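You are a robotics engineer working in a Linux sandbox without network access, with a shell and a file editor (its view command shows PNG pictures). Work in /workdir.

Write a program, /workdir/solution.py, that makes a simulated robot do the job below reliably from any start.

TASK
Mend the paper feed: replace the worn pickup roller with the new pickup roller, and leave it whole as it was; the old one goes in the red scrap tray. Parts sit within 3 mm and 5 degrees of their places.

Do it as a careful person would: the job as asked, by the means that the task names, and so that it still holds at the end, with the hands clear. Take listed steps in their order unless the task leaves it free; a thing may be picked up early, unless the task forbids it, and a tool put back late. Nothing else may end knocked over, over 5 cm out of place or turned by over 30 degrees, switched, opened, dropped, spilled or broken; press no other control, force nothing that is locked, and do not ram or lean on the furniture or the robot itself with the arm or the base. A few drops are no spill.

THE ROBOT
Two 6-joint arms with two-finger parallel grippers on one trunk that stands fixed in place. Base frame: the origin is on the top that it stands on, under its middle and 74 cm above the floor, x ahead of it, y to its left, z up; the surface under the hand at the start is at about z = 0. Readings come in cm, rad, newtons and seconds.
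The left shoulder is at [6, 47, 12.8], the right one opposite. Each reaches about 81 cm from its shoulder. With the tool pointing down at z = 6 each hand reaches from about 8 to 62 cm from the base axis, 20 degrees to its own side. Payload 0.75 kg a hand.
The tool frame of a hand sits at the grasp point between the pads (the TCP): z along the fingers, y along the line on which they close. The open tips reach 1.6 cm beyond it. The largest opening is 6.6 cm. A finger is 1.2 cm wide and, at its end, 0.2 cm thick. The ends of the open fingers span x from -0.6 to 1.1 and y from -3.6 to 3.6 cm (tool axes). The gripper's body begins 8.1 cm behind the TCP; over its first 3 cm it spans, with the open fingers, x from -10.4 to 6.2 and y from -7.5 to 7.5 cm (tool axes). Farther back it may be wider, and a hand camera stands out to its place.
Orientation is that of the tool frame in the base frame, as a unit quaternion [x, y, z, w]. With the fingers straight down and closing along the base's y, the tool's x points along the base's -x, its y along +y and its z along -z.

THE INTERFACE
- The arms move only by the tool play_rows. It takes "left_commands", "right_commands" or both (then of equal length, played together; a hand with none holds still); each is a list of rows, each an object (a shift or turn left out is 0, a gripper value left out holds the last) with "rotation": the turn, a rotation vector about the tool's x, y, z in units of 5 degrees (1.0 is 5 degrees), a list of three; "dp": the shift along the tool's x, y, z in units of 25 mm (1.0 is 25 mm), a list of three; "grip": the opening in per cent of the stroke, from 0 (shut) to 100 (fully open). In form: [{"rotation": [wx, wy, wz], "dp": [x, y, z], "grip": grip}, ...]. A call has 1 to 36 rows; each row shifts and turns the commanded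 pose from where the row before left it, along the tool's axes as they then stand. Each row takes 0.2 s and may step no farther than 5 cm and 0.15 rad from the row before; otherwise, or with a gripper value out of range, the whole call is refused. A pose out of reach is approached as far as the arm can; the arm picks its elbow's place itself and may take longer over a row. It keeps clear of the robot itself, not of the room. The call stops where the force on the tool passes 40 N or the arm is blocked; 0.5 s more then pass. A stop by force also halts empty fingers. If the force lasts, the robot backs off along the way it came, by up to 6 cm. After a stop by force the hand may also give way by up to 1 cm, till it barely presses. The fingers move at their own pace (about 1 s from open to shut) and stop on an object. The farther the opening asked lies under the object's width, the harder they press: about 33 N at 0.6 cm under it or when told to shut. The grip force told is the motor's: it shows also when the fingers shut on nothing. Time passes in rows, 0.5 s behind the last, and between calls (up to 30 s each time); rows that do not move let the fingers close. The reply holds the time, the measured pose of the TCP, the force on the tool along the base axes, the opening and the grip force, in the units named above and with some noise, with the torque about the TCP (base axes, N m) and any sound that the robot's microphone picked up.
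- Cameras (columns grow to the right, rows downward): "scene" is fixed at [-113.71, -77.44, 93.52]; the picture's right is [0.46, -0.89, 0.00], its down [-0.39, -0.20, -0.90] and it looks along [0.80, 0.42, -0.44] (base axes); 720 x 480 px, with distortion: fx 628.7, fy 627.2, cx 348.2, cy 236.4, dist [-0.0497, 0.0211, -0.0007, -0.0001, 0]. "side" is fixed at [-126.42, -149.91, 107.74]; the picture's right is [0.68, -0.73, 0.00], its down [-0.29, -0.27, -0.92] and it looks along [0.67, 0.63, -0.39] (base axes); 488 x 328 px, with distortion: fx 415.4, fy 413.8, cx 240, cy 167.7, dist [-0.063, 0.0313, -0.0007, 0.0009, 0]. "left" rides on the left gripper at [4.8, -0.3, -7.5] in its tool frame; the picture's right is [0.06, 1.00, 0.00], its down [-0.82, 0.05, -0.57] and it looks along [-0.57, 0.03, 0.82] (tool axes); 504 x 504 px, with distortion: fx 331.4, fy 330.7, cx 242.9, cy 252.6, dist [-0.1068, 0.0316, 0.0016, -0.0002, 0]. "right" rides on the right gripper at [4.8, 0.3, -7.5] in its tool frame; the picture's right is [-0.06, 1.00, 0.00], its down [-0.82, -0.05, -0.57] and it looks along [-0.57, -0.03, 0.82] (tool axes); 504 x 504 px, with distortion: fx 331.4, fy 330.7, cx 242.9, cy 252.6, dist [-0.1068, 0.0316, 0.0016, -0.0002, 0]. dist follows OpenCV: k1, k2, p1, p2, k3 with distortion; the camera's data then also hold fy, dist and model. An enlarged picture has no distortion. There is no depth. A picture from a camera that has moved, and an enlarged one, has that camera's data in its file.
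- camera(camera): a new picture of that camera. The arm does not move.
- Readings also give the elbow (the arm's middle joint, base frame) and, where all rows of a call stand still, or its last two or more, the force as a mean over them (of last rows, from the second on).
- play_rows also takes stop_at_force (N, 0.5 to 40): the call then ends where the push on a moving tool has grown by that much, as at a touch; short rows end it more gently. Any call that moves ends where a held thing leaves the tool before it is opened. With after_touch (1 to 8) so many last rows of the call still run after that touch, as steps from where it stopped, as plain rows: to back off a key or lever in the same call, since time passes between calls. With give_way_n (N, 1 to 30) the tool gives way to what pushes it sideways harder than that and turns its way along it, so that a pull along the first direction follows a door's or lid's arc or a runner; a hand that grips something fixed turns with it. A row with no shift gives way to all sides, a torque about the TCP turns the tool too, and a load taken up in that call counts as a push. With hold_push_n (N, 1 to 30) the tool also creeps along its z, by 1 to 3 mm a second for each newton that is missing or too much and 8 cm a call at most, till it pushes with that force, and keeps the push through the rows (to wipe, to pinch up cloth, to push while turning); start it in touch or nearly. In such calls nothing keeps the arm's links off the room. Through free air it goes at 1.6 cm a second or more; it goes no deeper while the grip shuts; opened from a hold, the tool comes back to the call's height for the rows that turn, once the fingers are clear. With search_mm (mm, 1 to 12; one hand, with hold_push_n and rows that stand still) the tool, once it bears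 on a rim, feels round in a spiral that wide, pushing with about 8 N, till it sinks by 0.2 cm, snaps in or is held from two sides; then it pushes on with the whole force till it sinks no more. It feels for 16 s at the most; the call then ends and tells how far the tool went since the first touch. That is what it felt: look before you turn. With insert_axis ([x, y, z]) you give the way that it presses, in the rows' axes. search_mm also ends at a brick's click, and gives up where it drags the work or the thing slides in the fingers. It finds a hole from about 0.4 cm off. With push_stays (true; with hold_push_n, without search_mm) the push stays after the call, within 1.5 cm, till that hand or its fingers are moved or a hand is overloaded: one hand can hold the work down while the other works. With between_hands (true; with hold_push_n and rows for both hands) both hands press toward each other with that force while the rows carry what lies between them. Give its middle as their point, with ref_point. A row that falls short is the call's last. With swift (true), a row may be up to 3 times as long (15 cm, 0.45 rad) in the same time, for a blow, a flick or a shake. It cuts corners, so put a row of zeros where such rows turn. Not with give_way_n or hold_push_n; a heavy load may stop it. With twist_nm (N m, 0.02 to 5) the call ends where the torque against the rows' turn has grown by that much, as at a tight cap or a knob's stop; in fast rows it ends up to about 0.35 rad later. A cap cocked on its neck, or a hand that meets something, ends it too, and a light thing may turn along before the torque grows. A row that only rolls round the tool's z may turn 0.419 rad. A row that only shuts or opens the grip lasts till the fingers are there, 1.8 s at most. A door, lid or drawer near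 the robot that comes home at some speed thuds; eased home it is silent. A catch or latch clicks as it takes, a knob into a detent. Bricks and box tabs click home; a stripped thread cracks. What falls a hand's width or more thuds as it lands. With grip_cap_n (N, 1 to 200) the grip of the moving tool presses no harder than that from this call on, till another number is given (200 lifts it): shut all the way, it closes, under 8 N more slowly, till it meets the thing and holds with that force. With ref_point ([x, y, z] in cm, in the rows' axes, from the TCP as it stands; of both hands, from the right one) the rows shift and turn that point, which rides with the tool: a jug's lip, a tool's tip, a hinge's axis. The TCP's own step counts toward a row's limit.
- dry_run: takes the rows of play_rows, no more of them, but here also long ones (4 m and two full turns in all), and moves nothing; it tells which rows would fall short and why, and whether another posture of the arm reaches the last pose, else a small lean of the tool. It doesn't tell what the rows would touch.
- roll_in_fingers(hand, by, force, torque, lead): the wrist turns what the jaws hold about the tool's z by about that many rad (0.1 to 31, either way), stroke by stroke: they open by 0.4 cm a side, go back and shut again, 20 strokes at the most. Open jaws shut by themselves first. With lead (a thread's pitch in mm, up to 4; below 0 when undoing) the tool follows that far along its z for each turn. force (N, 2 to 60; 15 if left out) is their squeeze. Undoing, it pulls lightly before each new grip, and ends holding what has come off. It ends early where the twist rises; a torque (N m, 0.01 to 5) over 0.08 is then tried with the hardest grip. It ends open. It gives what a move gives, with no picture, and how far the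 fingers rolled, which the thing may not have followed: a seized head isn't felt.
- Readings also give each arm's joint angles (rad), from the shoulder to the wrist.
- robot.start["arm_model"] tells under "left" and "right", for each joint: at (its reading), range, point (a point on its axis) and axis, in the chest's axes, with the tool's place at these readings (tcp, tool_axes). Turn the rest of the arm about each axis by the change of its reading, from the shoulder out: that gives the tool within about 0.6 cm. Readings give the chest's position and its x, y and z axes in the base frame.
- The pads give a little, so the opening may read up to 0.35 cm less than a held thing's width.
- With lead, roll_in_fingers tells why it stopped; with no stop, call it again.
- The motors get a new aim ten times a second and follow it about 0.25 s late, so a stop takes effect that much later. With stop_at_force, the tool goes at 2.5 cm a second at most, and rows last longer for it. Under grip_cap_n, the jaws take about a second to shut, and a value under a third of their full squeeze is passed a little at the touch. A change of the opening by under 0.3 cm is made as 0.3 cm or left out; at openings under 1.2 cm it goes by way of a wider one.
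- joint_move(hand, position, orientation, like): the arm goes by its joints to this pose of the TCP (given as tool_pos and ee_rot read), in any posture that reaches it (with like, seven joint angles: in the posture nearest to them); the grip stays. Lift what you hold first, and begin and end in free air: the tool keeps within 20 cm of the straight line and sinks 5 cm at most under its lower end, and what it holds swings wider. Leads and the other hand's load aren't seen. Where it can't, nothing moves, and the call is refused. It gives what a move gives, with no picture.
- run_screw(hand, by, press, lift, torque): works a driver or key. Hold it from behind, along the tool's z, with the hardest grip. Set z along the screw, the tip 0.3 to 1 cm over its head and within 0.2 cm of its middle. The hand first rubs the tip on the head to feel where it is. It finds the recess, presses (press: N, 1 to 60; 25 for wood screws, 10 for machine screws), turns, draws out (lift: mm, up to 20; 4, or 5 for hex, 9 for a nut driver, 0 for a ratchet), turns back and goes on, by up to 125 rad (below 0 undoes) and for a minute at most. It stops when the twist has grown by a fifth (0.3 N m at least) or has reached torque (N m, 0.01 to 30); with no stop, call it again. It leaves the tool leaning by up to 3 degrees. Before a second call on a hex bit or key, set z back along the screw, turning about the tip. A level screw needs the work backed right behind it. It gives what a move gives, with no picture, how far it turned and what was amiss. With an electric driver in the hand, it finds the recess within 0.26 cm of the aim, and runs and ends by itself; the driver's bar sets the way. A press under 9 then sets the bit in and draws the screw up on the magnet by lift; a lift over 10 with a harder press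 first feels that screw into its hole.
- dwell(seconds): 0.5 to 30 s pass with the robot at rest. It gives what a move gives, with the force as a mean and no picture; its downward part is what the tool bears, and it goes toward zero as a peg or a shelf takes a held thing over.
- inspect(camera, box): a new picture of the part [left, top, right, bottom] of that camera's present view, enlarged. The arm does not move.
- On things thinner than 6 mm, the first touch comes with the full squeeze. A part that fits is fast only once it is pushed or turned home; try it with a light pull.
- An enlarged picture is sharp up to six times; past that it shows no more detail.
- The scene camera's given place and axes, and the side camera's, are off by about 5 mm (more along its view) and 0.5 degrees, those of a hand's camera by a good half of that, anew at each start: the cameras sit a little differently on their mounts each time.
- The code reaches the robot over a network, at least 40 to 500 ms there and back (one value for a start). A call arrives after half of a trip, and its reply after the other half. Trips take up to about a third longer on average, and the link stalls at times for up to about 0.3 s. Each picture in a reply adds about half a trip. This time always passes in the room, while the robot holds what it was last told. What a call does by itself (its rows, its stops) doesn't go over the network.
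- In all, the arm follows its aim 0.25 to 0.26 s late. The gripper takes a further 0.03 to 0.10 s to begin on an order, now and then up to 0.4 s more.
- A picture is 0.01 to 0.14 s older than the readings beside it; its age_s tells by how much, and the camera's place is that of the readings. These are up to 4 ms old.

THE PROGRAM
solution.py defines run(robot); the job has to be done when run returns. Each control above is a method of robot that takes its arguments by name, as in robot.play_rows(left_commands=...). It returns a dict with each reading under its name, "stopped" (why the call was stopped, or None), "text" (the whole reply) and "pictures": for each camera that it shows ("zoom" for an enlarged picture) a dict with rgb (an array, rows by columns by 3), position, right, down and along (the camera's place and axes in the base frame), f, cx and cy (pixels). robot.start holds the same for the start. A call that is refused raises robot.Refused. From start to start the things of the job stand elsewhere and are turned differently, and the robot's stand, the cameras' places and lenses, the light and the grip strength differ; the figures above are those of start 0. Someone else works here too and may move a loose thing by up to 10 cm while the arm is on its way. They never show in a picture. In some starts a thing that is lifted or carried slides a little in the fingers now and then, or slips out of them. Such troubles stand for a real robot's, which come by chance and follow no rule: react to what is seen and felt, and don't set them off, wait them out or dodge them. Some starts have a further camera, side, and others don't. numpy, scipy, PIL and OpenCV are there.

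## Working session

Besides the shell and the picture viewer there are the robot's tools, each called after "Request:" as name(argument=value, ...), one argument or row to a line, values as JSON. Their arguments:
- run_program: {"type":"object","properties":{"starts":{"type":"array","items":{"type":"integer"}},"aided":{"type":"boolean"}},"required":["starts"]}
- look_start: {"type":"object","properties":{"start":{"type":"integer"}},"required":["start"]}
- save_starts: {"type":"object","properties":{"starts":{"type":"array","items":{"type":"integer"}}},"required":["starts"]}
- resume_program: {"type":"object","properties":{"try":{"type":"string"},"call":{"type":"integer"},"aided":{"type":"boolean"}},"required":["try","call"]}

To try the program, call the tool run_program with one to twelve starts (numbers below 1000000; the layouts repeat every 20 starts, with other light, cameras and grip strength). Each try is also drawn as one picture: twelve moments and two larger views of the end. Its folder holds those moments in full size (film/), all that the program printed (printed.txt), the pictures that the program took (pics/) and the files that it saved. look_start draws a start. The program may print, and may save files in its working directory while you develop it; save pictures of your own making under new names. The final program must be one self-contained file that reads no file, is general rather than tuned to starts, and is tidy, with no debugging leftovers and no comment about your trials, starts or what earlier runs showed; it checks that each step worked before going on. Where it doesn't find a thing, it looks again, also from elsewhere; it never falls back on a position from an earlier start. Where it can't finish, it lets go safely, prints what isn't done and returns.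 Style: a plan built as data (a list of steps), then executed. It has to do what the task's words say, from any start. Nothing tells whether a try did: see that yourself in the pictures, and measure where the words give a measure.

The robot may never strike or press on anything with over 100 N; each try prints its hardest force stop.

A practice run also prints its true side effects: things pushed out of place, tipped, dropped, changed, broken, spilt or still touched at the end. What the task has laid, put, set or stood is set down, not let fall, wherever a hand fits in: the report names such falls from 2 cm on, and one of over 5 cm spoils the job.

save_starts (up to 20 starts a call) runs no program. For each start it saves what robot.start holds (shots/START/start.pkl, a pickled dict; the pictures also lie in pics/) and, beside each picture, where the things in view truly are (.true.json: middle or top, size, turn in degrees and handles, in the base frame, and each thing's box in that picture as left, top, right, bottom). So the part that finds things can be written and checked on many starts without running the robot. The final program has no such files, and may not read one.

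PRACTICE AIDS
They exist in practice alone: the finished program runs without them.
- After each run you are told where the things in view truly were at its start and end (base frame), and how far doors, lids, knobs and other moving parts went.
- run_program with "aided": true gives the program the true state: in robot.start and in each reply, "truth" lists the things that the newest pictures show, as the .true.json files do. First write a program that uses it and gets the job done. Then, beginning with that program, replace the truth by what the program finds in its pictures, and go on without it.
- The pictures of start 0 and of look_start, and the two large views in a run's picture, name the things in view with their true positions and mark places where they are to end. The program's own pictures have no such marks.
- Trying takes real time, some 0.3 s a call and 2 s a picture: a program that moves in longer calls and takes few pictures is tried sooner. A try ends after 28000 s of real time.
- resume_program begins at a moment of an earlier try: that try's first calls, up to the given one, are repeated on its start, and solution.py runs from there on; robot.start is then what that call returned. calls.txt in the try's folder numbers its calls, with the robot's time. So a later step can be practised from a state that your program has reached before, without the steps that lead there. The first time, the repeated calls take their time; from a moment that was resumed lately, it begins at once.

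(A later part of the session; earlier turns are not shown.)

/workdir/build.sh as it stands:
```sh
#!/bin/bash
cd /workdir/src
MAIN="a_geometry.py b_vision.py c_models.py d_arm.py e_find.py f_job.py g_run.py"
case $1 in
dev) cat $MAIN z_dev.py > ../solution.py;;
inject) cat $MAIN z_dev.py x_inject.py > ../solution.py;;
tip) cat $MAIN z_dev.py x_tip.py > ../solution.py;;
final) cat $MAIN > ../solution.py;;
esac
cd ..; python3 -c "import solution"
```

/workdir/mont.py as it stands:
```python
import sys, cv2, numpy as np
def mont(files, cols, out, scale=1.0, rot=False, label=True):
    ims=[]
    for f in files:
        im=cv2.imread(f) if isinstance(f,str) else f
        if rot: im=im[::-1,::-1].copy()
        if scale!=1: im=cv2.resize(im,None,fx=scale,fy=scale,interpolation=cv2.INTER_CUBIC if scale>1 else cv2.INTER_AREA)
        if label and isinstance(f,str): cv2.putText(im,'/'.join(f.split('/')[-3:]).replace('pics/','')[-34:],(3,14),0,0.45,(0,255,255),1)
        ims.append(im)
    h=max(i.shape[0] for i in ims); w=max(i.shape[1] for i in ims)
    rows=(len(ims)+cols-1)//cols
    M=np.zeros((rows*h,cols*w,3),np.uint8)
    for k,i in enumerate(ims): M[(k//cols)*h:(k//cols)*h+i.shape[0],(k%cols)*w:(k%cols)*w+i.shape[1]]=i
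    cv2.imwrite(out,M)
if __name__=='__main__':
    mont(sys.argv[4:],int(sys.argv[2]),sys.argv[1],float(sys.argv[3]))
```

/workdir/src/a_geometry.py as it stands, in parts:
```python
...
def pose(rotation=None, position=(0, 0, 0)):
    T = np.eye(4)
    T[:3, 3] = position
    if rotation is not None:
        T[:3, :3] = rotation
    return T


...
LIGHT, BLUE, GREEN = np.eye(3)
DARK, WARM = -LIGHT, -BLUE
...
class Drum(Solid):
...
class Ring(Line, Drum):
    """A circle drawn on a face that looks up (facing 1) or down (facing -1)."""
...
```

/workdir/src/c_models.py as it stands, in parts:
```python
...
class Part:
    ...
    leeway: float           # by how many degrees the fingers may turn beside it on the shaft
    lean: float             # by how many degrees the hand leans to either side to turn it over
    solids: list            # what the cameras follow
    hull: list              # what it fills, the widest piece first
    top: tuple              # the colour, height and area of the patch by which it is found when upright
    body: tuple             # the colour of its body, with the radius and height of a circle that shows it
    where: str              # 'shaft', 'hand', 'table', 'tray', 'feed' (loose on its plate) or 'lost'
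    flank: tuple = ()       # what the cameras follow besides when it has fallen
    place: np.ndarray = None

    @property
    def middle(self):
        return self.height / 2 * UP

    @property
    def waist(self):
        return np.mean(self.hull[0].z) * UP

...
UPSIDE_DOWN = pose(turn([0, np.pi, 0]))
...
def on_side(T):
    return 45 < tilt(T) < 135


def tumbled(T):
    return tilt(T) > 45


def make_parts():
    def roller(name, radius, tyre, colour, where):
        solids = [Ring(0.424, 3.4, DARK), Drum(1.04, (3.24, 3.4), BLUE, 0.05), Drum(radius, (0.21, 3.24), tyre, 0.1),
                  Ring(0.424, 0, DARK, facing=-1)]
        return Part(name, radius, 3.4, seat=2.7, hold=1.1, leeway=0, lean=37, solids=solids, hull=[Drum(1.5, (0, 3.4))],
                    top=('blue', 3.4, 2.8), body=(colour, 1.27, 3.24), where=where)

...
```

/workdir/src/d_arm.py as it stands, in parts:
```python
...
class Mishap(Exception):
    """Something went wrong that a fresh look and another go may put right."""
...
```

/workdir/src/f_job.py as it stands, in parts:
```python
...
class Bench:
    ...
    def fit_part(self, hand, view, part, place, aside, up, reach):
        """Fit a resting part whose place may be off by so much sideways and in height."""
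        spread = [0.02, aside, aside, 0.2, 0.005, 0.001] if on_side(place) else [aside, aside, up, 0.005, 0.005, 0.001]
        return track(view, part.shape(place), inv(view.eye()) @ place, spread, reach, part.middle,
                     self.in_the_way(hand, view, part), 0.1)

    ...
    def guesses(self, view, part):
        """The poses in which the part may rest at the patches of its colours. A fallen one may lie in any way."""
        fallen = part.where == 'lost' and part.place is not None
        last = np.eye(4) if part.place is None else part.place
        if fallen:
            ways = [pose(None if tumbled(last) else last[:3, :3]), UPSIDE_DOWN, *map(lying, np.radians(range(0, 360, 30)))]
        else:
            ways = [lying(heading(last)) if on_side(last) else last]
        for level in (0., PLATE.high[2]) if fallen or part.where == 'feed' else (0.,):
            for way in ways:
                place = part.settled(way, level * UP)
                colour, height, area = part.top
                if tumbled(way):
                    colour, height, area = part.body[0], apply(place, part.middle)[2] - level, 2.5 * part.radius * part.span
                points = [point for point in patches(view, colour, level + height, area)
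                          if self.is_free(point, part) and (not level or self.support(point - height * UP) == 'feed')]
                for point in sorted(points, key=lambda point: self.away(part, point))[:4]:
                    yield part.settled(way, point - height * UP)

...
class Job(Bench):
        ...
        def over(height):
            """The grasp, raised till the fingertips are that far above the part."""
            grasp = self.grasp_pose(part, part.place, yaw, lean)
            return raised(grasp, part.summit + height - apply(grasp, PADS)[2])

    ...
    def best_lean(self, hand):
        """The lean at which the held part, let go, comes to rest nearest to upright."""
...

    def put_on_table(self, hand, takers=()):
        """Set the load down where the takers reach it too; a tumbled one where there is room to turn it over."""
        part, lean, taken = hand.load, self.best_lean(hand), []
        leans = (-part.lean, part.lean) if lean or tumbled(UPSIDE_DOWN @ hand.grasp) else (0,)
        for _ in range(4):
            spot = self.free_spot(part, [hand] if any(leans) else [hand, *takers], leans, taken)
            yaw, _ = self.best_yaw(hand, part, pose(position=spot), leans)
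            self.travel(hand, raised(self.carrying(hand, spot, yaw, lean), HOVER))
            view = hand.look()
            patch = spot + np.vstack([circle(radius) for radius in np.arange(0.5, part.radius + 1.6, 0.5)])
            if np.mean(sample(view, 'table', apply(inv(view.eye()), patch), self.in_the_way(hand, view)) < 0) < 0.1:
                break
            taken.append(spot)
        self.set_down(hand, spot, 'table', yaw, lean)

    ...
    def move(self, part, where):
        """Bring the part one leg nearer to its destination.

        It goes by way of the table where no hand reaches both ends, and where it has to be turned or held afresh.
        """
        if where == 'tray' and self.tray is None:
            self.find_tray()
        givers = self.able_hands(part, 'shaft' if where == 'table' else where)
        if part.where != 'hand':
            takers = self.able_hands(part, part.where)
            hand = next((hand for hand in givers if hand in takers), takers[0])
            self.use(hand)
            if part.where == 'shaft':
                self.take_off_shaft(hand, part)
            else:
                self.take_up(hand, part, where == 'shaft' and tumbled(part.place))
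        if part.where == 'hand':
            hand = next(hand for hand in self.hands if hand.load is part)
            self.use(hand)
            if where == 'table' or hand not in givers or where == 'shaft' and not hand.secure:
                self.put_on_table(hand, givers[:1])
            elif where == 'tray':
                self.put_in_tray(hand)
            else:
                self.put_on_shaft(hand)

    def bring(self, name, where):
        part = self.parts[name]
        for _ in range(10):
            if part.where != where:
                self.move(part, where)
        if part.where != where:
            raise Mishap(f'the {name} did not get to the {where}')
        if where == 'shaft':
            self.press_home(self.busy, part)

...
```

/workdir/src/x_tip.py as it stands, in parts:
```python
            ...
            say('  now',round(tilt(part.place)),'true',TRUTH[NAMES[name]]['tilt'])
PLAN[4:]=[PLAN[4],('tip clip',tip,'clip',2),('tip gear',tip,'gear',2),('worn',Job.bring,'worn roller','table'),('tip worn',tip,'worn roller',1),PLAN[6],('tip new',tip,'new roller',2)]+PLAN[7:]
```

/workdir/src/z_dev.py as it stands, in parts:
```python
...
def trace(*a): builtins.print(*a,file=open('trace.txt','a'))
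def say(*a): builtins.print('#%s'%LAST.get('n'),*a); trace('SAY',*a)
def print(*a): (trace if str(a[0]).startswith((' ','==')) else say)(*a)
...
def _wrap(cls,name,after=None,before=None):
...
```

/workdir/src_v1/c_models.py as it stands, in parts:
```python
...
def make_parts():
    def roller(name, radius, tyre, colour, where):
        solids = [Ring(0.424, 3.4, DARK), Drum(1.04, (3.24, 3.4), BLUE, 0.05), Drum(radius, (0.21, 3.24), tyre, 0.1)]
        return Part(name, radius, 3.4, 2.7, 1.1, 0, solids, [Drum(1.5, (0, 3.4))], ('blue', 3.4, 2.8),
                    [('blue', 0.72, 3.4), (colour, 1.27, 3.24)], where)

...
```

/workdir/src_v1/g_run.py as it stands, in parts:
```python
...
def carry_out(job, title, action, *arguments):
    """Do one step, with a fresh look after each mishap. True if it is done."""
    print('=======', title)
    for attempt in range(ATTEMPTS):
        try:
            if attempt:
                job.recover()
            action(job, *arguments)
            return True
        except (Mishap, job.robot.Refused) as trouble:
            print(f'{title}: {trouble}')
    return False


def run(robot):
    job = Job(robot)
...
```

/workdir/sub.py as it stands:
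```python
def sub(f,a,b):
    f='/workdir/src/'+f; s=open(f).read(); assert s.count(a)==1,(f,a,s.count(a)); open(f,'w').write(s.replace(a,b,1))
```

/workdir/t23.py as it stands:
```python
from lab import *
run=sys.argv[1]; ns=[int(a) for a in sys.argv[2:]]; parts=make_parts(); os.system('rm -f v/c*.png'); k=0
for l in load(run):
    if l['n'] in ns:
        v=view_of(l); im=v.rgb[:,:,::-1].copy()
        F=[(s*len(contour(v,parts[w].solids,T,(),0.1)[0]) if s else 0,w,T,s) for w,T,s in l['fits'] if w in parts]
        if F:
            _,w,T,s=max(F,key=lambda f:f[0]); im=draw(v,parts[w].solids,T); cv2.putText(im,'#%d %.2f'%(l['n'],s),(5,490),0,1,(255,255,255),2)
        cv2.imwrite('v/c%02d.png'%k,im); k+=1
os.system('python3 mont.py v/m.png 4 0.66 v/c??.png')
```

```bash
cd /workdir; f(){ awk "/#$2 /,/#$3 /" runs/$1/trace.txt | grep -E "^ --|SAY|grasp|painted|no aim|share (0\.[5-9]|1\.)" | cut -c1-200 | sed -E 's/moved \[[^]]*\] \[[^]]*\] //' | head -$4; }; f 021_start0 317 380 30; echo; f 021_start4 377 420 24; echo;  f 021_start4 524 600 30
```

```text
  #317 fit worn roller share 0.60 world [ 10.87 -21.52   1.5 ] tilt 90.2 head -151 n 363 true [11.0, -21.7, 1.5] tilt 90 yaw 120.0
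  #317 fit worn roller share 0.60 world [ 10.87 -21.52   1.5 ] tilt 90.2 head -151 n 363 true [11.0, -21.7, 1.5] tilt 90 yaw 120.0
  #317 fit worn roller share 0.60 world [ 10.87 -21.52   1.51] tilt 90.2 head -151 n 363 true [11.0, -21.7, 1.5] tilt 90 yaw 120.0
  #317 fit worn roller share 0.60 world [ 10.85 -21.51   1.51] tilt 90.0 head 29 n 263 true [11.0, -21.7, 1.5] tilt 90 yaw 120.0
  #317 fit worn roller share 0.59 world [ 10.86 -21.51   1.51] tilt 90.0 head 29 n 263 true [11.0, -21.7, 1.5] tilt 90 yaw 120.0
SAY   now 90 true 90
 -- take_up right
 -- travel right
  #320 fit worn roller share 0.97 world [ 10.87 -21.54   1.51] tilt 89.9 head -151 n 325 true [11.0, -21.7, 1.5] tilt 90 yaw 120.0
  #321 fit worn roller share 0.66 world [ 10.9  -21.53   1.52] tilt 89.7 head -151 n 325 true [11.0, -21.7, 1.5] tilt 90 yaw 120.0
  #326 fit worn roller share 0.96 world [ 10.87 -21.55   1.51] tilt 89.8 head -151 n 332 true [11.0, -21.7, 1.5] tilt 90 yaw 120.0
  #327 fit worn roller share 0.70 world [ 10.88 -21.53   1.54] tilt 89.5 head -151 n 333 true [11.0, -21.7, 1.5] tilt 90 yaw 120.0
  #335 fit worn roller share 0.74 world [ 10.69 -22.16   3.78] tilt 89.3 head -151 n 283 true [10.9, -22.3, 3.7] tilt 91 yaw 114.0
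     grasp [-1.36 -0.02  0.73] [89.73  0.11] False tilt 89.3
 -- travel right
 -- set_down right
  #339 fit worn roller share 0.72 world [ 10.46 -21.89   5.57] tilt 89.9 head -151 n 279 true [10.6, -22.0, 5.5] tilt 90 yaw 117.0
     grasp [-1.36  0.    0.77] [89.63  0.07] False tilt 89.9
 -- let_go right
 -- travel right
  #357 fit worn roller share 0.51 world [ 10.33 -21.79   1.66] tilt 180.0 head 139 n 263 true [10.5, -22.0, 1.5] tilt 90 yaw 120.0
  #357 fit worn roller share 0.85 world [ 10.38 -21.8    1.5 ] tilt 90.0 head 30 n 263 true [10.5, -22.0, 1.5] tilt 90 yaw 120.0
  #357 fit worn roller share 0.67 world [ 10.4  -21.81   1.5 ] tilt 90.0 head 32 n 263 true [10.5, -22.0, 1.5] tilt 90 yaw 120.0
  #357 fit worn roller share 0.90 world [ 10.4  -21.79   1.5 ] tilt 90.1 head -151 n 363 true [10.5, -22.0, 1.5] tilt 90 yaw 120.0
  #357 fit worn roller share 0.90 world [ 10.4  -21.79   1.5 ] tilt 90.1 head -151 n 363 true [10.5, -22.0, 1.5] tilt 90 yaw 120.0
  #357 fit worn roller share 0.90 world [ 10.4  -21.79   1.5 ] tilt 90.1 head -150 n 363 true [10.5, -22.0, 1.5] tilt 90 yaw 120.0
  #358 fit worn roller share 0.63 world [ 10.39 -21.79   1.51] tilt 90.2 head -151 n 363 true [10.5, -22.0, 1.5] tilt 90 yaw 120.0
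  #358 fit worn roller share 0.63 world [ 10.39 -21.79   1.51] tilt 90.2 head -151 n 363 true [10.5, -22.0, 1.5] tilt 90 yaw 120.0
  #358 fit worn roller share 0.63 world [ 10.39 -21.79   1.51] tilt 90.2 head -151 n 363 true [10.5, -22.0, 1.5] tilt 90 yaw 120.0
  #358 fit worn roller share 0.58 world [ 10.38 -21.79   1.52] tilt 89.9 head 29 n 263 true [10.5, -22.0, 1.5] tilt 90 yaw 120.0

  #377 fit worn roller share 0.65 world [16.25 -2.9   1.51] tilt 90.2 head -121 n 363 true [16.2, -3.3, 1.5] tilt 90 yaw 150.0
  #377 fit worn roller share 0.64 world [16.25 -2.9   1.51] tilt 90.2 head -121 n 363 true [16.2, -3.3, 1.5] tilt 90 yaw 150.0
  #377 fit worn roller share 0.65 world [16.25 -2.9   1.51] tilt 90.2 head -121 n 363 true [16.2, -3.3, 1.5] tilt 90 yaw 150.0
  #377 fit worn roller share 0.68 world [16.24 -2.91  1.52] tilt 89.9 head 59 n 263 true [16.2, -3.3, 1.5] tilt 90 yaw 150.0
  #377 fit worn roller share 0.67 world [16.24 -2.9   1.52] tilt 89.9 head 59 n 263 true [16.2, -3.3, 1.5] tilt 90 yaw 150.0
  #377 fit worn roller share 0.67 world [16.24 -2.9   1.51] tilt 89.9 head 59 n 263 true [16.2, -3.3, 1.5] tilt 90 yaw 150.0
SAY   now 90 true 90
 -- travel right
 -- calibrate left
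 -- travel left
  #382 fit feed share 0.99 
  #382 fit feed share 0.99 
  #382 fit feed share 0.99 
 -- travel left
  #384 fit feed share 0.99 
  #384 fit feed share 0.99 
  #384 fit feed share 0.99 
 -- take_up left
 -- travel left
SAY put the worn roller in the scrap tray: the worn roller is not where it was
  #395 fit worn roller share 0.95 world [16.19 -3.31  1.49] tilt 90.0 head 60 n 322 true [16.2, -3.3, 1.5] tilt 90 yaw 150.0
  #395 fit worn roller share 0.95 world [16.19 -3.31  1.49] tilt 90.0 head 60 n 322 true [16.2, -3.3, 1.5] tilt 90 yaw 150.0
  #395 fit worn roller share 0.95 world [16.19 -3.31  1.49] tilt 90.0 head 61 n 322 true [16.2, -3.3, 1.5] tilt 90 yaw 150.0
  #395 fit worn roller share 0.66 world [16.22 -3.25  1.49] tilt 90.0 head -120 n 283 true [16.2, -3.3, 1.5] tilt 90 yaw 150.0

  #524 fit new roller share 0.72 world [17.21 -5.38  1.87] tilt 0.0 head -125 n 362 true [17.2, -5.3, 1.7] tilt 180 yaw 122.0
  #524 fit new roller share 0.86 world [17.21 -5.37  1.87] tilt 179.8 head 85 n 262 true [17.2, -5.3, 1.7] tilt 180 yaw 122.0
SAY   now 180 true 180
 -- take_up right
 -- travel right
  #527 fit new roller share 1.00 world [17.23 -5.3   1.81] tilt 179.9 head 86 n 262 true [17.2, -5.3, 1.7] tilt 180 yaw 122.0
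  #528 fit new roller share 0.83 world [17.22 -5.36  1.85] tilt 180.0 head -149 n 262 true [17.2, -5.3, 1.7] tilt 180 yaw 122.0
  #534 fit new roller share 0.97 world [17.24 -5.31  1.77] tilt 179.9 head 65 n 262 true [17.2, -5.3, 1.7] tilt 180 yaw 122.0
  #535 fit new roller share 0.83 world [17.23 -5.37  1.81] tilt 179.9 head 95 n 262 true [17.2, -5.3, 1.7] tilt 180 yaw 122.0
  #544 fit new roller share 0.77 world [17.09 -5.8   3.95] tilt 177.9 head -103 n 183 true [17.1, -5.9, 3.9] tilt 178 yaw 121.0
     grasp [-0.85  0.   -0.43] [37.27 -0.07] False tilt 177.9
     no aim right [20.92  0.28  2.56] -115.21936896642299 spare 0.24448430681361089 [ 1.2   0.13  2.21  0.79  0.3  -0.96]
     no aim right [19.   -1.26  8.22] 49.780631033576974 spare 0.28277027996729487 [ 1.2   0.13  2.21  0.79  0.3  -0.96]
     no aim right [19.   -1.71  8.56] -130.21936896642302 spare 0.6641018397928349 [ 1.2   0.13  2.21  0.79  0.3  -0.96]
 -- travel right
 -- set_down right
  #547 fit new roller share 0.78 world [17.41 -5.91  5.38] tilt 106.1 head -90 n 183 true [17.5, -5.9, 5.4] tilt 106 yaw 155.0
     grasp [-0.9   0.04 -0.39] [37.23 -0.08] False tilt 106.1
 -- let_go right
 -- travel right
  #564 fit new roller share 0.89 world [17.25 -5.29  1.48] tilt 90.1 head 90 n 262 true [17.2, -5.3, 1.5] tilt 90 yaw 180.0
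  #564 fit new roller share 0.54 world [ 30.97 -10.33   1.49] tilt 90.0 head 90 n 104 true [17.2, -5.3, 1.5] tilt 90 yaw 180.0
  #564 fit new roller share 0.54 world [17.2  -5.26  1.49] tilt 90.0 head -96 n 362 true [17.2, -5.3, 1.5] tilt 90 yaw 180.0
  #564 fit new roller share 0.87 world [17.25 -5.26  1.49] tilt 90.0 head -90 n 362 true [17.2, -5.3, 1.5] tilt 90 yaw 180.0
  #565 fit new roller share 0.59 world [17.21 -5.26  1.51] tilt 90.0 head -90 n 362 true [17.2, -5.3, 1.5] tilt 90 yaw 180.0
  #565 fit new roller share 0.68 world [17.23 -5.25  1.48] tilt 90.2 head 89 n 262 true [17.2, -5.3, 1.5] tilt 90 yaw 180.0
  #565 fit new roller share 0.60 world [17.21 -5.26  1.51] tilt 90.1 head -90 n 362 true [17.2, -5.3, 1.5] tilt 90 yaw 180.0
 -- travel right
  #567 fit new roller share 0.88 world [17.24 -5.27  1.48] tilt 90.1 head 90 n 262 true [17.2, -5.3, 1.5] tilt 90 yaw 180.0
  #567 fit new roller share 0.57 world [ 30.96 -10.21   1.49] tilt 90.0 head 90 n 103 true [17.2, -5.3, 1.5] tilt 90 yaw 180.0
```

```bash
cd /workdir && awk "/#385 /,/#391 /" runs/021_start4/trace.txt | cut -c1-200 | head -14; sed -i 's/contour(v,parts\[w\].solids,T,(),0.1)/contour(v,parts[w].shape(v.eye()@T),T,(),0.1)/; s/im=draw(v,parts\[w\].solids,T)/im=draw(v,parts[w].shape(v.eye()@T),T)/' t23.py; python3 t23.py runs/021_start4 377 387 388 389 524 565 568 571
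```

```text
  #385 462.4 l n1 [-1.93  5.56 14.69]  lag [0.05 0.14 0.12] F [ 0.5 -0.5  1.6] w 4.79   
 -- travel left
  #386 464.9 l n9 [-16.95   0.83   8.1 ]  lag [0.02 0.01 0.44] F [ 0.9 -3.8  1.7] w 4.79   
  #387 fit worn roller share 0.43 moved [ 0.   -0.03  0.22] [-0.92  0.   -0.  ] world [15.99 -3.66  1.49] tilt 90.0 head -120 n 263 true [16.2, -3.3, 1.5] tilt 90 yaw 150.0
  #388 fit worn roller share 0.36 moved [ 0.01  0.01 -0.  ] [-0.38  0.01  0.  ] world [16.01 -3.67  1.49] tilt 90.0 head -120 n 263 true [16.2, -3.3, 1.5] tilt 90 yaw 150.0
  #389 fit worn roller share 0.44 moved [ 0.   -0.03  0.21] [-0.96  0.   -0.  ] world [16.   -3.65  1.49] tilt 90.0 head -120 n 263 true [16.2, -3.3, 1.5] tilt 90 yaw 150.0
  #390 fit worn roller share 0.35 moved [0.01 0.01 0.  ] [-0.3   0.02  0.  ] world [16.01 -3.66  1.49] tilt 90.0 head -120 n 263 true [16.2, -3.3, 1.5] tilt 90 yaw 150.0
SAY put the worn roller in the scrap tray: the worn roller is not where it was
  #391 467.0 l n1 [-16.93   0.82   8.02]  lag [0.04 0.01 0.36] F [ 0.4 -3.2  2.1] w 5.81   
```

View /workdir/v/m.png

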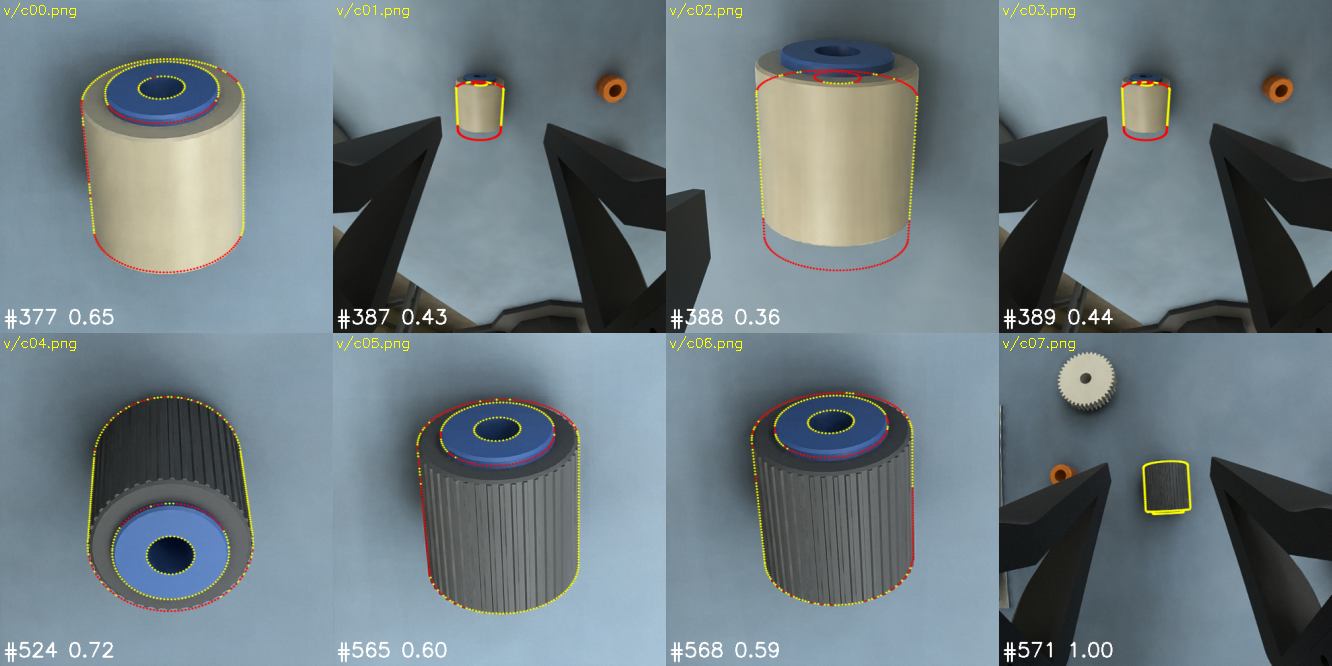

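```bash
cd /workdir && cat > /tmp/p4.py <<'EOF'
from sub import sub
sub('c_models.py', """        solids = [Ring(0.424, 3.4, DARK), Drum(1.04, (3.24, 3.4), BLUE, 0.05), Drum(radius, (0.21, 3.24), tyre, 0.1),
                  Ring(0.424, 0, DARK, facing=-1)]
""", """        solids = [Ring(0.424, 3.4, DARK), Drum(1.04, (3.24, 3.4), BLUE, 0.05), Drum(radius, (0.21, 3.24), tyre, 0.1)]
""")
sub('c_models.py', """body=(colour, 1.27, 3.24), where=where)""", """body=(colour, 1.27, 3.24), where=where, reversible=True,
                    flank=(Ring(0.424, 0.04, DARK, facing=-1), Drum(1.04, (0.04, 0.21), BLUE, 0.05)))""")
sub('c_models.py', """    place: np.ndarray = None
""", """    reversible: bool = False
    place: np.ndarray = None
""")
sub('f_job.py', """            ways = [pose(None if tumbled(last) else last[:3, :3]), UPSIDE_DOWN, *map(lying, np.radians(range(0, 360, 30)))]
""", """            ways = [pose(None if tumbled(last) else last[:3, :3]), *map(lying, np.radians(range(0, 180, 30)))]
            ways += [] if part.reversible else [way @ UPSIDE_DOWN for way in ways]
""")
sub('f_job.py', "spread = [0.02, aside, aside, 0.2, 0.005, 0.001] if on_side(place)", "spread = [0.15, aside, aside, 0.2, 0.005, 0.001] if on_side(place)")
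sub('f_job.py', """    def put_on_table(self, hand, takers=()):
        \"\"\"Set the load down where the takers reach it too; a tumbled one where there is room to turn it over.\"\"\"
        part, lean, taken = hand.load, self.best_lean(hand), []
        leans = (-part.lean, part.lean) if lean or tumbled(UPSIDE_DOWN @ hand.grasp) else (0,)
""", """    def put_on_table(self, hand, takers=(), to_turn=False):
        \"\"\"Set the load down where the takers reach it too, or where there is room to turn it over.\"\"\"
        part, lean, taken = hand.load, self.best_lean(hand), []
        leans = (-part.lean, part.lean) if lean or to_turn and tumbled(UPSIDE_DOWN @ hand.grasp) else (0,)
""")
sub('f_job.py', "self.put_on_table(hand, givers[:1])", "self.put_on_table(hand, givers[:1], where == 'shaft')")
sub('f_job.py', "raise Mishap(f'the {name} did not get to the {where}')", "raise RuntimeError(f'the {name} does not get to the {where}')")
sub('g_run.py', """            print(f'{title}: {trouble}')
""", """            print(f'{title}: {trouble}')
        except Exception as failure:
            print(f'{title}: {failure}; giving up')
            break
""")
sub('g_run.py', "    print('=======', title)\n", "")
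sub('x_tip.py', "('tip new',tip,'new roller',2)", "('tip new',tip,'new roller',1)")
sub('z_dev.py', "def say(*a): builtins.print('#%s'%LAST.get('n'),*a); trace('SAY',*a)", "def say(*a): builtins.print('#%s'%LAST.get('n'),*a,traceback.format_exc() if 'giving up' in str(a) else ''); trace('SAY',*a)")
sub('z_dev.py', "NAMES={", "_wrap(globals(),'carry_out',before=lambda j,t,*a:print('=======',t))\nNAMES={")
EOF
PYTHONPATH=. python3 /tmp/p4.py && ./build.sh tip
```

```text
(no output)
```

Request:
run_program(
  starts=[0,4,9,12],
  aided=true,
)

```text
start 0: the program ran to its end; ended at 1117 s after 957 calls; force stops 0; side effects: none; picture: runs/022_start0/film.png
truly, at the start (base frame, cm): brake roller middle [29.0, -12.6, 4.4], turned -90.0 degrees; new pickup roller middle [13.6, -7.1, 1.7], turned 142.0 degrees; feed gear middle [29.0, -9.4, 6.9], turned -90.0 degrees; green shaft clip middle [29.0, -12.5, 6.9], turned -90.0 degrees; orange shaft clip middle [29.0, -9.4, 8.5], turned -90.0 degrees; worn pickup roller middle [29.0, -9.4, 4.4], turned -90.0 degrees; red scrap tray top [28.7, 12.8, 0.4], turned -77.0 degrees; scrap tray middle [28.7, 12.8, 1.2], turned -77.0 degrees; leaflet middle [55.6, -18.9, 13.3], turned -98.0 degrees
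truly, at the end (base frame, cm): brake roller middle [29.0, -12.6, 4.4], turned -90.0 degrees; new pickup roller middle [29.0, -9.4, 4.4], turned -34.0 degrees; feed gear middle [29.0, -9.4, 6.9], turned 4.0 degrees; green shaft clip middle [29.0, -12.5, 6.9], turned -90.0 degrees; orange shaft clip middle [29.0, -9.4, 8.5], turned 57.0 degrees; worn pickup roller middle [28.9, 13.2, 1.9], turned 180.0 degrees; red scrap tray top [28.7, 12.9, 0.4], turned -77.0 degrees; scrap tray middle [28.7, 12.9, 1.2], turned -77.0 degrees; leaflet middle [55.6, -18.9, 13.3], turned -98.0 degrees
#69 TIP clip lean 1 
#90   now 0 true 0 
#106 TIP clip lean -34 
#127   now 90 true 90 
#143 TIP clip lean -34 
#163   now 180 true 180 
#178 tip gear: the gear has slipped out of the fingers 
#200 TIP gear lean -43 
#221   now 90 true 90 
#239 TIP gear lean -44 
#259   now 180 true 180 
#313 TIP worn roller lean 2 
#332   now 0 true 0 
#350 TIP worn roller lean -38 
#368   now 90 true 90 
#481 TIP new roller lean 2 
#502   now 0 true 0 
#522 TIP new roller lean -35 
#545   now 90 true 90 
#957 The paper feed is mended. 
#957 cpu 106.125728836

start 4: the program ran to its end; ended at 1009 s after 852 calls; force stops 0; side effects: none; picture: runs/022_start4/film.png
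truly, at the start (base frame, cm): brake roller middle [34.0, -7.6, 4.4], turned -90.0 degrees; new pickup roller middle [38.9, -20.3, 1.7], turned -172.0 degrees; feed gear middle [34.0, -4.4, 6.9], turned -90.0 degrees; green shaft clip middle [34.0, -7.6, 6.9], turned -90.0 degrees; orange shaft clip middle [34.0, -4.4, 8.5], turned -90.0 degrees; worn pickup roller middle [34.0, -4.4, 4.4], turned -90.0 degrees; red scrap tray top [29.7, 14.9, 0.4], turned -63.0 degrees; scrap tray middle [29.7, 14.9, 1.2], turned -63.0 degrees; leaflet middle [60.7, 6.5, 13.3], turned -77.0 degrees
truly, at the end (base frame, cm): brake roller middle [34.0, -7.6, 4.4], turned -90.0 degrees; new pickup roller middle [34.0, -4.4, 4.4], turned -124.0 degrees; feed gear middle [34.0, -4.4, 6.9], turned 176.0 degrees; green shaft clip middle [34.0, -7.6, 6.9], turned -90.0 degrees; orange shaft clip middle [34.0, -4.4, 8.5], turned 59.0 degrees; worn pickup roller middle [29.8, 15.0, 1.9], turned 180.0 degrees; red scrap tray top [29.7, 14.9, 0.4], turned -63.0 degrees; scrap tray middle [29.7, 14.9, 1.2], turned -63.0 degrees
#73 TIP clip lean 2 
#96   now 0 true 0 
#113 TIP clip lean -37 
#135   now 90 true 90 
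#154 TIP clip lean -37 
#176   now 180 true 180 
#192 TIP gear lean -43 
#215   now 90 true 90 
#234 TIP gear lean 46 
#258   now 180 true 180 
#315 TIP worn roller lean 2 
#336   now 0 true 0 
#355 TIP worn roller lean -35 
#374   now 90 true 90 
#446 TIP new roller lean -35 
#467   now 90 true 90 
#852 The paper feed is mended. 
#852 cpu 88.73001119099999

start 9: the program ran to its end; ended at 812 s after 773 calls; force stops 0; side effects: none; picture: runs/022_start9/film.png
truly, at the start (base frame, cm): brake roller middle [29.0, -17.6, 4.4], turned -90.0 degrees; new pickup roller middle [35.7, -28.7, 1.7], turned -13.0 degrees; feed gear middle [29.0, -14.4, 6.9], turned -90.0 degrees; green shaft clip middle [29.0, -17.5, 6.9], turned -90.0 degrees; orange shaft clip middle [29.0, -14.4, 8.5], turned -90.0 degrees; worn pickup roller middle [29.0, -14.4, 4.4], turned -90.0 degrees; red scrap tray top [27.6, 13.6, 0.4], turned -124.0 degrees; box of gel pens middle [63.0, 41.0, 1.3], turned -82.0 degrees; leaflet middle [60.8, -12.9, 13.3], turned -88.0 degrees; ream of copy paper middle [60.8, -67.3, 7.5], turned 2.0 degrees; ream of copy paper middle [61.0, -67.0, 2.5], turned -2.0 degrees; scrap tray middle [27.6, 13.6, 1.2], turned -124.0 degrees
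truly, at the end (base frame, cm): brake roller middle [29.0, -17.6, 4.4], turned -90.0 degrees; new pickup roller middle [29.0, -14.4, 4.4], turned 34.0 degrees; feed gear middle [29.0, -14.4, 6.9], turned 138.0 degrees; green shaft clip middle [29.0, -17.5, 6.9], turned -90.0 degrees; orange shaft clip middle [29.0, -14.4, 8.5], turned -31.0 degrees; worn pickup roller middle [27.9, 13.7, 1.9], turned 0.0 degrees; red scrap tray top [27.6, 13.5, 0.4], turned -124.0 degrees; scrap tray middle [27.6, 13.5, 1.2], turned -124.0 degrees; leaflet middle [60.8, -12.9, 13.3], turned -88.0 degrees
#69 TIP clip lean -33 
#92   now 90 true 90 
#109 TIP clip lean -33 
#132   now 180 true 180 
#147 TIP gear lean -43 
#170   now 90 true 90 
#188 TIP gear lean 46 
#211   now 180 true 180 
#264 TIP worn roller lean -35 
#283   now 90 true 90 
#355 TIP new roller lean -36 
#376   now 90 true 90 
#773 The paper feed is mended. 
#773 cpu 66.82065605300001

start 12: the program ran to its end; ended at 1160 s after 921 calls; force stops 0; side effects: none; picture: runs/022_start12/film.png
truly, at the start (base frame, cm): brake roller middle [19.0, -17.6, 4.4], turned -90.0 degrees; new pickup roller middle [27.0, -8.6, 1.7], turned -77.0 degrees; feed gear middle [19.0, -14.4, 6.9], turned -90.0 degrees; green shaft clip middle [19.0, -17.6, 6.9], turned -90.0 degrees; orange shaft clip middle [19.0, -14.4, 8.5], turned -90.0 degrees; worn pickup roller middle [19.0, -14.4, 4.4], turned -90.0 degrees; red scrap tray top [17.6, 3.3, 0.4], turned -68.0 degrees; box of gel pens middle [53.0, 41.0, 1.3], turned -82.0 degrees; leaflet middle [43.8, -9.6, 13.3], turned -85.0 degrees; box of label rolls middle [55.0, 80.0, 3.1], turned -97.0 degrees; ream of copy paper middle [50.8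, -67.3, 7.5], turned 2.0 degrees; scrap tray middle [17.6, 3.3, 1.2], turned -68.0 degrees
truly, at the end (base frame, cm): 
#60 TIP clip lean -35 
#79   now 90 true 86 
#95 TIP clip lean -35 
#113   now 180 true 180 
#128 TIP gear lean -43 
#148   now 90 true 90 
#165 TIP gear lean 44 
#165 tip gear: there is no room to set the gear down 
#166 TIP gear lean 43 
#173 tip gear: something is in the way under the gear 
#174 TIP gear lean -43 
#194   now 90 true 90 
#212 TIP gear lean -45 
#232   now 180 true 178 
#284 TIP worn roller lean 1 
#305   now 0 true 0 
#323 TIP worn roller lean -38 
#345   now 90 true 0 
#408 TIP new roller lean 1 
#426   now 0 true 0 
#444 TIP new roller lean -38 
#467   now 90 true 0 
#627 put the gear back: something is in the way of the gear 
#700 put the gear back: something is in the way of the gear 
#772 put the gear back: something is in the way of the gear 
#844 put the gear back: something is in the way of the gear 
#916 put the gear back: something is in the way of the gear 
#921 Not done: put the gear back; put the clip back and press it home; take the hands away. 
#921 cpu 87.470359697
```

```bash
cd /workdir && f(){ awk "/#$2 /,/#$3 /" runs/$1/trace.txt | grep -vE "fit .* share 0\.[0-4]|chi" | cut -c1-170 | sed -E 's/moved \[[^]]*\] \[[^]]*\] //' | head -$4; }; f 022_start12 165 174 24; echo; f 022_start12 556 574 40
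```

```text
  #165 fit gear share 0.99 world [ 17.62 -34.19   4.26] tilt 90.3 head -28 n 157 true [17.6, -34.5, 4.1] tilt 90 yaw 59.0
     grasp [-0.19 -0.02  0.59] [45.49  0.01] False tilt 90.3
SAY TIP gear lean 44
     no aim right [ 20.13 -35.07   1.62] -83.44735879880577 spare 36.048100747021046 [ 1.69 -0.1   2.6  -0.72  1.21 -0.55]
     no aim right [ 20.13 -35.07   7.62] -83.44735879880577 spare 34.5785883873334 [ 1.69 -0.1   2.6  -0.72  1.21 -0.55]
     no aim right [ 21.05 -35.55   1.62] -128.44735879880577 spare 44.64597857796228 [ 1.69 -0.1   2.6  -0.72  1.21 -0.55]
     no aim right [ 23.05 -35.55   1.62] -128.44735879880577 spare 42.70329694770723 [ 1.69 -0.1   2.6  -0.72  1.21 -0.55]
     no aim right [ 25.45 -35.49   1.62] -113.44735879880575 spare 36.89504717680329 [ 1.69 -0.1   2.6  -0.72  1.21 -0.55]
     no aim right [ 25.05 -35.55   1.62] -128.44735879880577 spare 40.7492255611524 [ 1.69 -0.1   2.6  -0.72  1.21 -0.55]
     no aim right [ 27.05 -35.55   1.62] -128.44735879880577 spare 38.78682568470032 [ 1.69 -0.1   2.6  -0.72  1.21 -0.55]
     no aim right [ 29.05 -35.55   1.62] -128.44735879880577 spare 36.81815927217518 [ 1.69 -0.1   2.6  -0.72  1.21 -0.55]
     no aim right [ 14.37 -34.74   1.62] -68.44735879880575 spare 39.01070147909404 [ 1.69 -0.1   2.6  -0.72  1.21 -0.55]
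     no aim right [ 14.37 -34.74   7.62] -68.44735879880575 spare 37.35312234449103 [ 1.69 -0.1   2.6  -0.72  1.21 -0.55]
     no aim right [ 16.37 -34.74   1.62] -68.44735879880575 spare 37.09600760098561 [ 1.69 -0.1   2.6  -0.72  1.21 -0.55]
     no aim right [ 16.37 -34.74   7.62] -68.44735879880575 spare 35.56490015698985 [ 1.69 -0.1   2.6  -0.72  1.21 -0.55]
     no aim right [ 16.13 -35.07   1.62] -83.44735879880577 spare 39.9844885546483 [ 1.69 -0.1   2.6  -0.72  1.21 -0.55]
     no aim right [ 16.13 -35.07   7.62] -83.44735879880577 spare 38.254544919212655 [ 1.69 -0.1   2.6  -0.72  1.21 -0.55]
     no aim right [ 18.37 -34.74   1.62] -68.44735879880575 spare 35.168177318954044 [ 1.69 -0.1   2.6  -0.72  1.21 -0.55]
     no aim right [ 18.37 -34.74   7.62] -68.44735879880575 spare 33.74678136844673 [ 1.69 -0.1   2.6  -0.72  1.21 -0.55]
     no aim right [ 18.13 -35.07   1.62] -83.44735879880577 spare 38.01908961833884 [ 1.69 -0.1   2.6  -0.72  1.21 -0.55]
     no aim right [ 18.13 -35.07   7.62] -83.44735879880577 spare 36.42942871027423 [ 1.69 -0.1   2.6  -0.72  1.21 -0.55]
     no aim right [ 20.13 -35.07   1.62] -83.44735879880577 spare 36.048100747021046 [ 1.69 -0.1   2.6  -0.72  1.21 -0.55]
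     no aim right [ 20.13 -35.07   7.62] -83.44735879880577 spare 34.5785883873334 [ 1.69 -0.1   2.6  -0.72  1.21 -0.55]
     no aim right [ 21.05 -35.55   1.62] -128.44735879880577 spare 44.64597857796228 [ 1.69 -0.1   2.6  -0.72  1.21 -0.55]

  #556 fit feed share 0.94 
  #557 fit new roller share 0.80 world [ 19.02 -14.42   4.48] tilt 0.3 head -102 n 271
======= put the gear back
 -- take_up right
  #558 772.3 r n1 [-0.15 -0.23 12.5 ]  lag [-0.08 -0.21 -1.23] F [ 0.2 -0.8 -3.4] w 5.67   
 -- travel right
  #559 779.0 r n29 [ -2.23 -20.19   6.4 ]  lag [ 0.09  0.25 -0.2 ] F [0.6 0.9 3.2] w 5.67   
  #560 fit gear share 1.00 world [ 17.12 -34.17   0.92] tilt 179.9 head 162 n 196
  #561 fit gear share 0.94 world [ 17.13 -34.16   0.93] tilt 179.9 head 162 n 200
  - descend
  #562 781.0 r n1 [ -2.47 -20.     5.66]  lag [ 0.15  0.05 -0.27] F [-0.1 -1.2  2.3] w 5.67   
  #563 782.0 r n1 [ -2.58 -19.92   4.98]  lag [ 0.22 -0.16 -0.27] F [ 0.9 -2.8  2. ] w 5.67   
  #564 783.0 r n1 [ -2.78 -19.64   4.44]  lag [ 0.11 -0.13 -0.13] F [-1.9 -2.5  9.4] w 5.67   
  #565 784.0 r n1 [ -2.88 -19.59   4.06]  lag [-0.01 -0.15 -0.05] F [-7.6 -2.6 24.9] w 5.67   
  #566 fit gear share 1.00 world [ 17.13 -34.15   0.77] tilt 179.9 head 178 n 244
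  #567 fit gear share 0.96 world [ 17.11 -34.13   0.81] tilt 179.8 head 166 n 244
  - descend
  #568 786.0 r n1 [ -2.66 -19.08   3.23]  lag [ 0.1   0.3  -0.18] F [-0.2  1.4  2.4] w 5.67   
  #569 787.0 r n1 [ -2.68 -19.12   2.64]  lag [ 0.13  0.5  -0.1 ] F [1.3 6.1 4. ] w 5.67   
  #570 788.0 r n1 [ -2.74 -19.07   2.6 ]  lag [0.13 0.77 0.45] F [0.3 6.4 5.6] w 5.67   
  #571 788.9 r n1 [ -2.75 -19.05   2.6 ]  lag [0.14 1.03 0.99] F [-0.4  7.1  6.1] w 5.67   
  #572 789.9 r n1 [ -2.75 -19.05   2.59]  lag [0.16 1.28 1.52] F [0.  7.7 6. ] w 5.67   
  #573 790.9 r n1 [ -2.75 -19.05   2.59]  lag [0.18 1.53 2.06] F [0.5 7.4 6.9] w 5.67   
  #574 791.9 r n1 [ -2.75 -19.05   2.59]  lag [0.2  1.8  2.59] F [-0.1  8.1  7.6] w 5.67   
```

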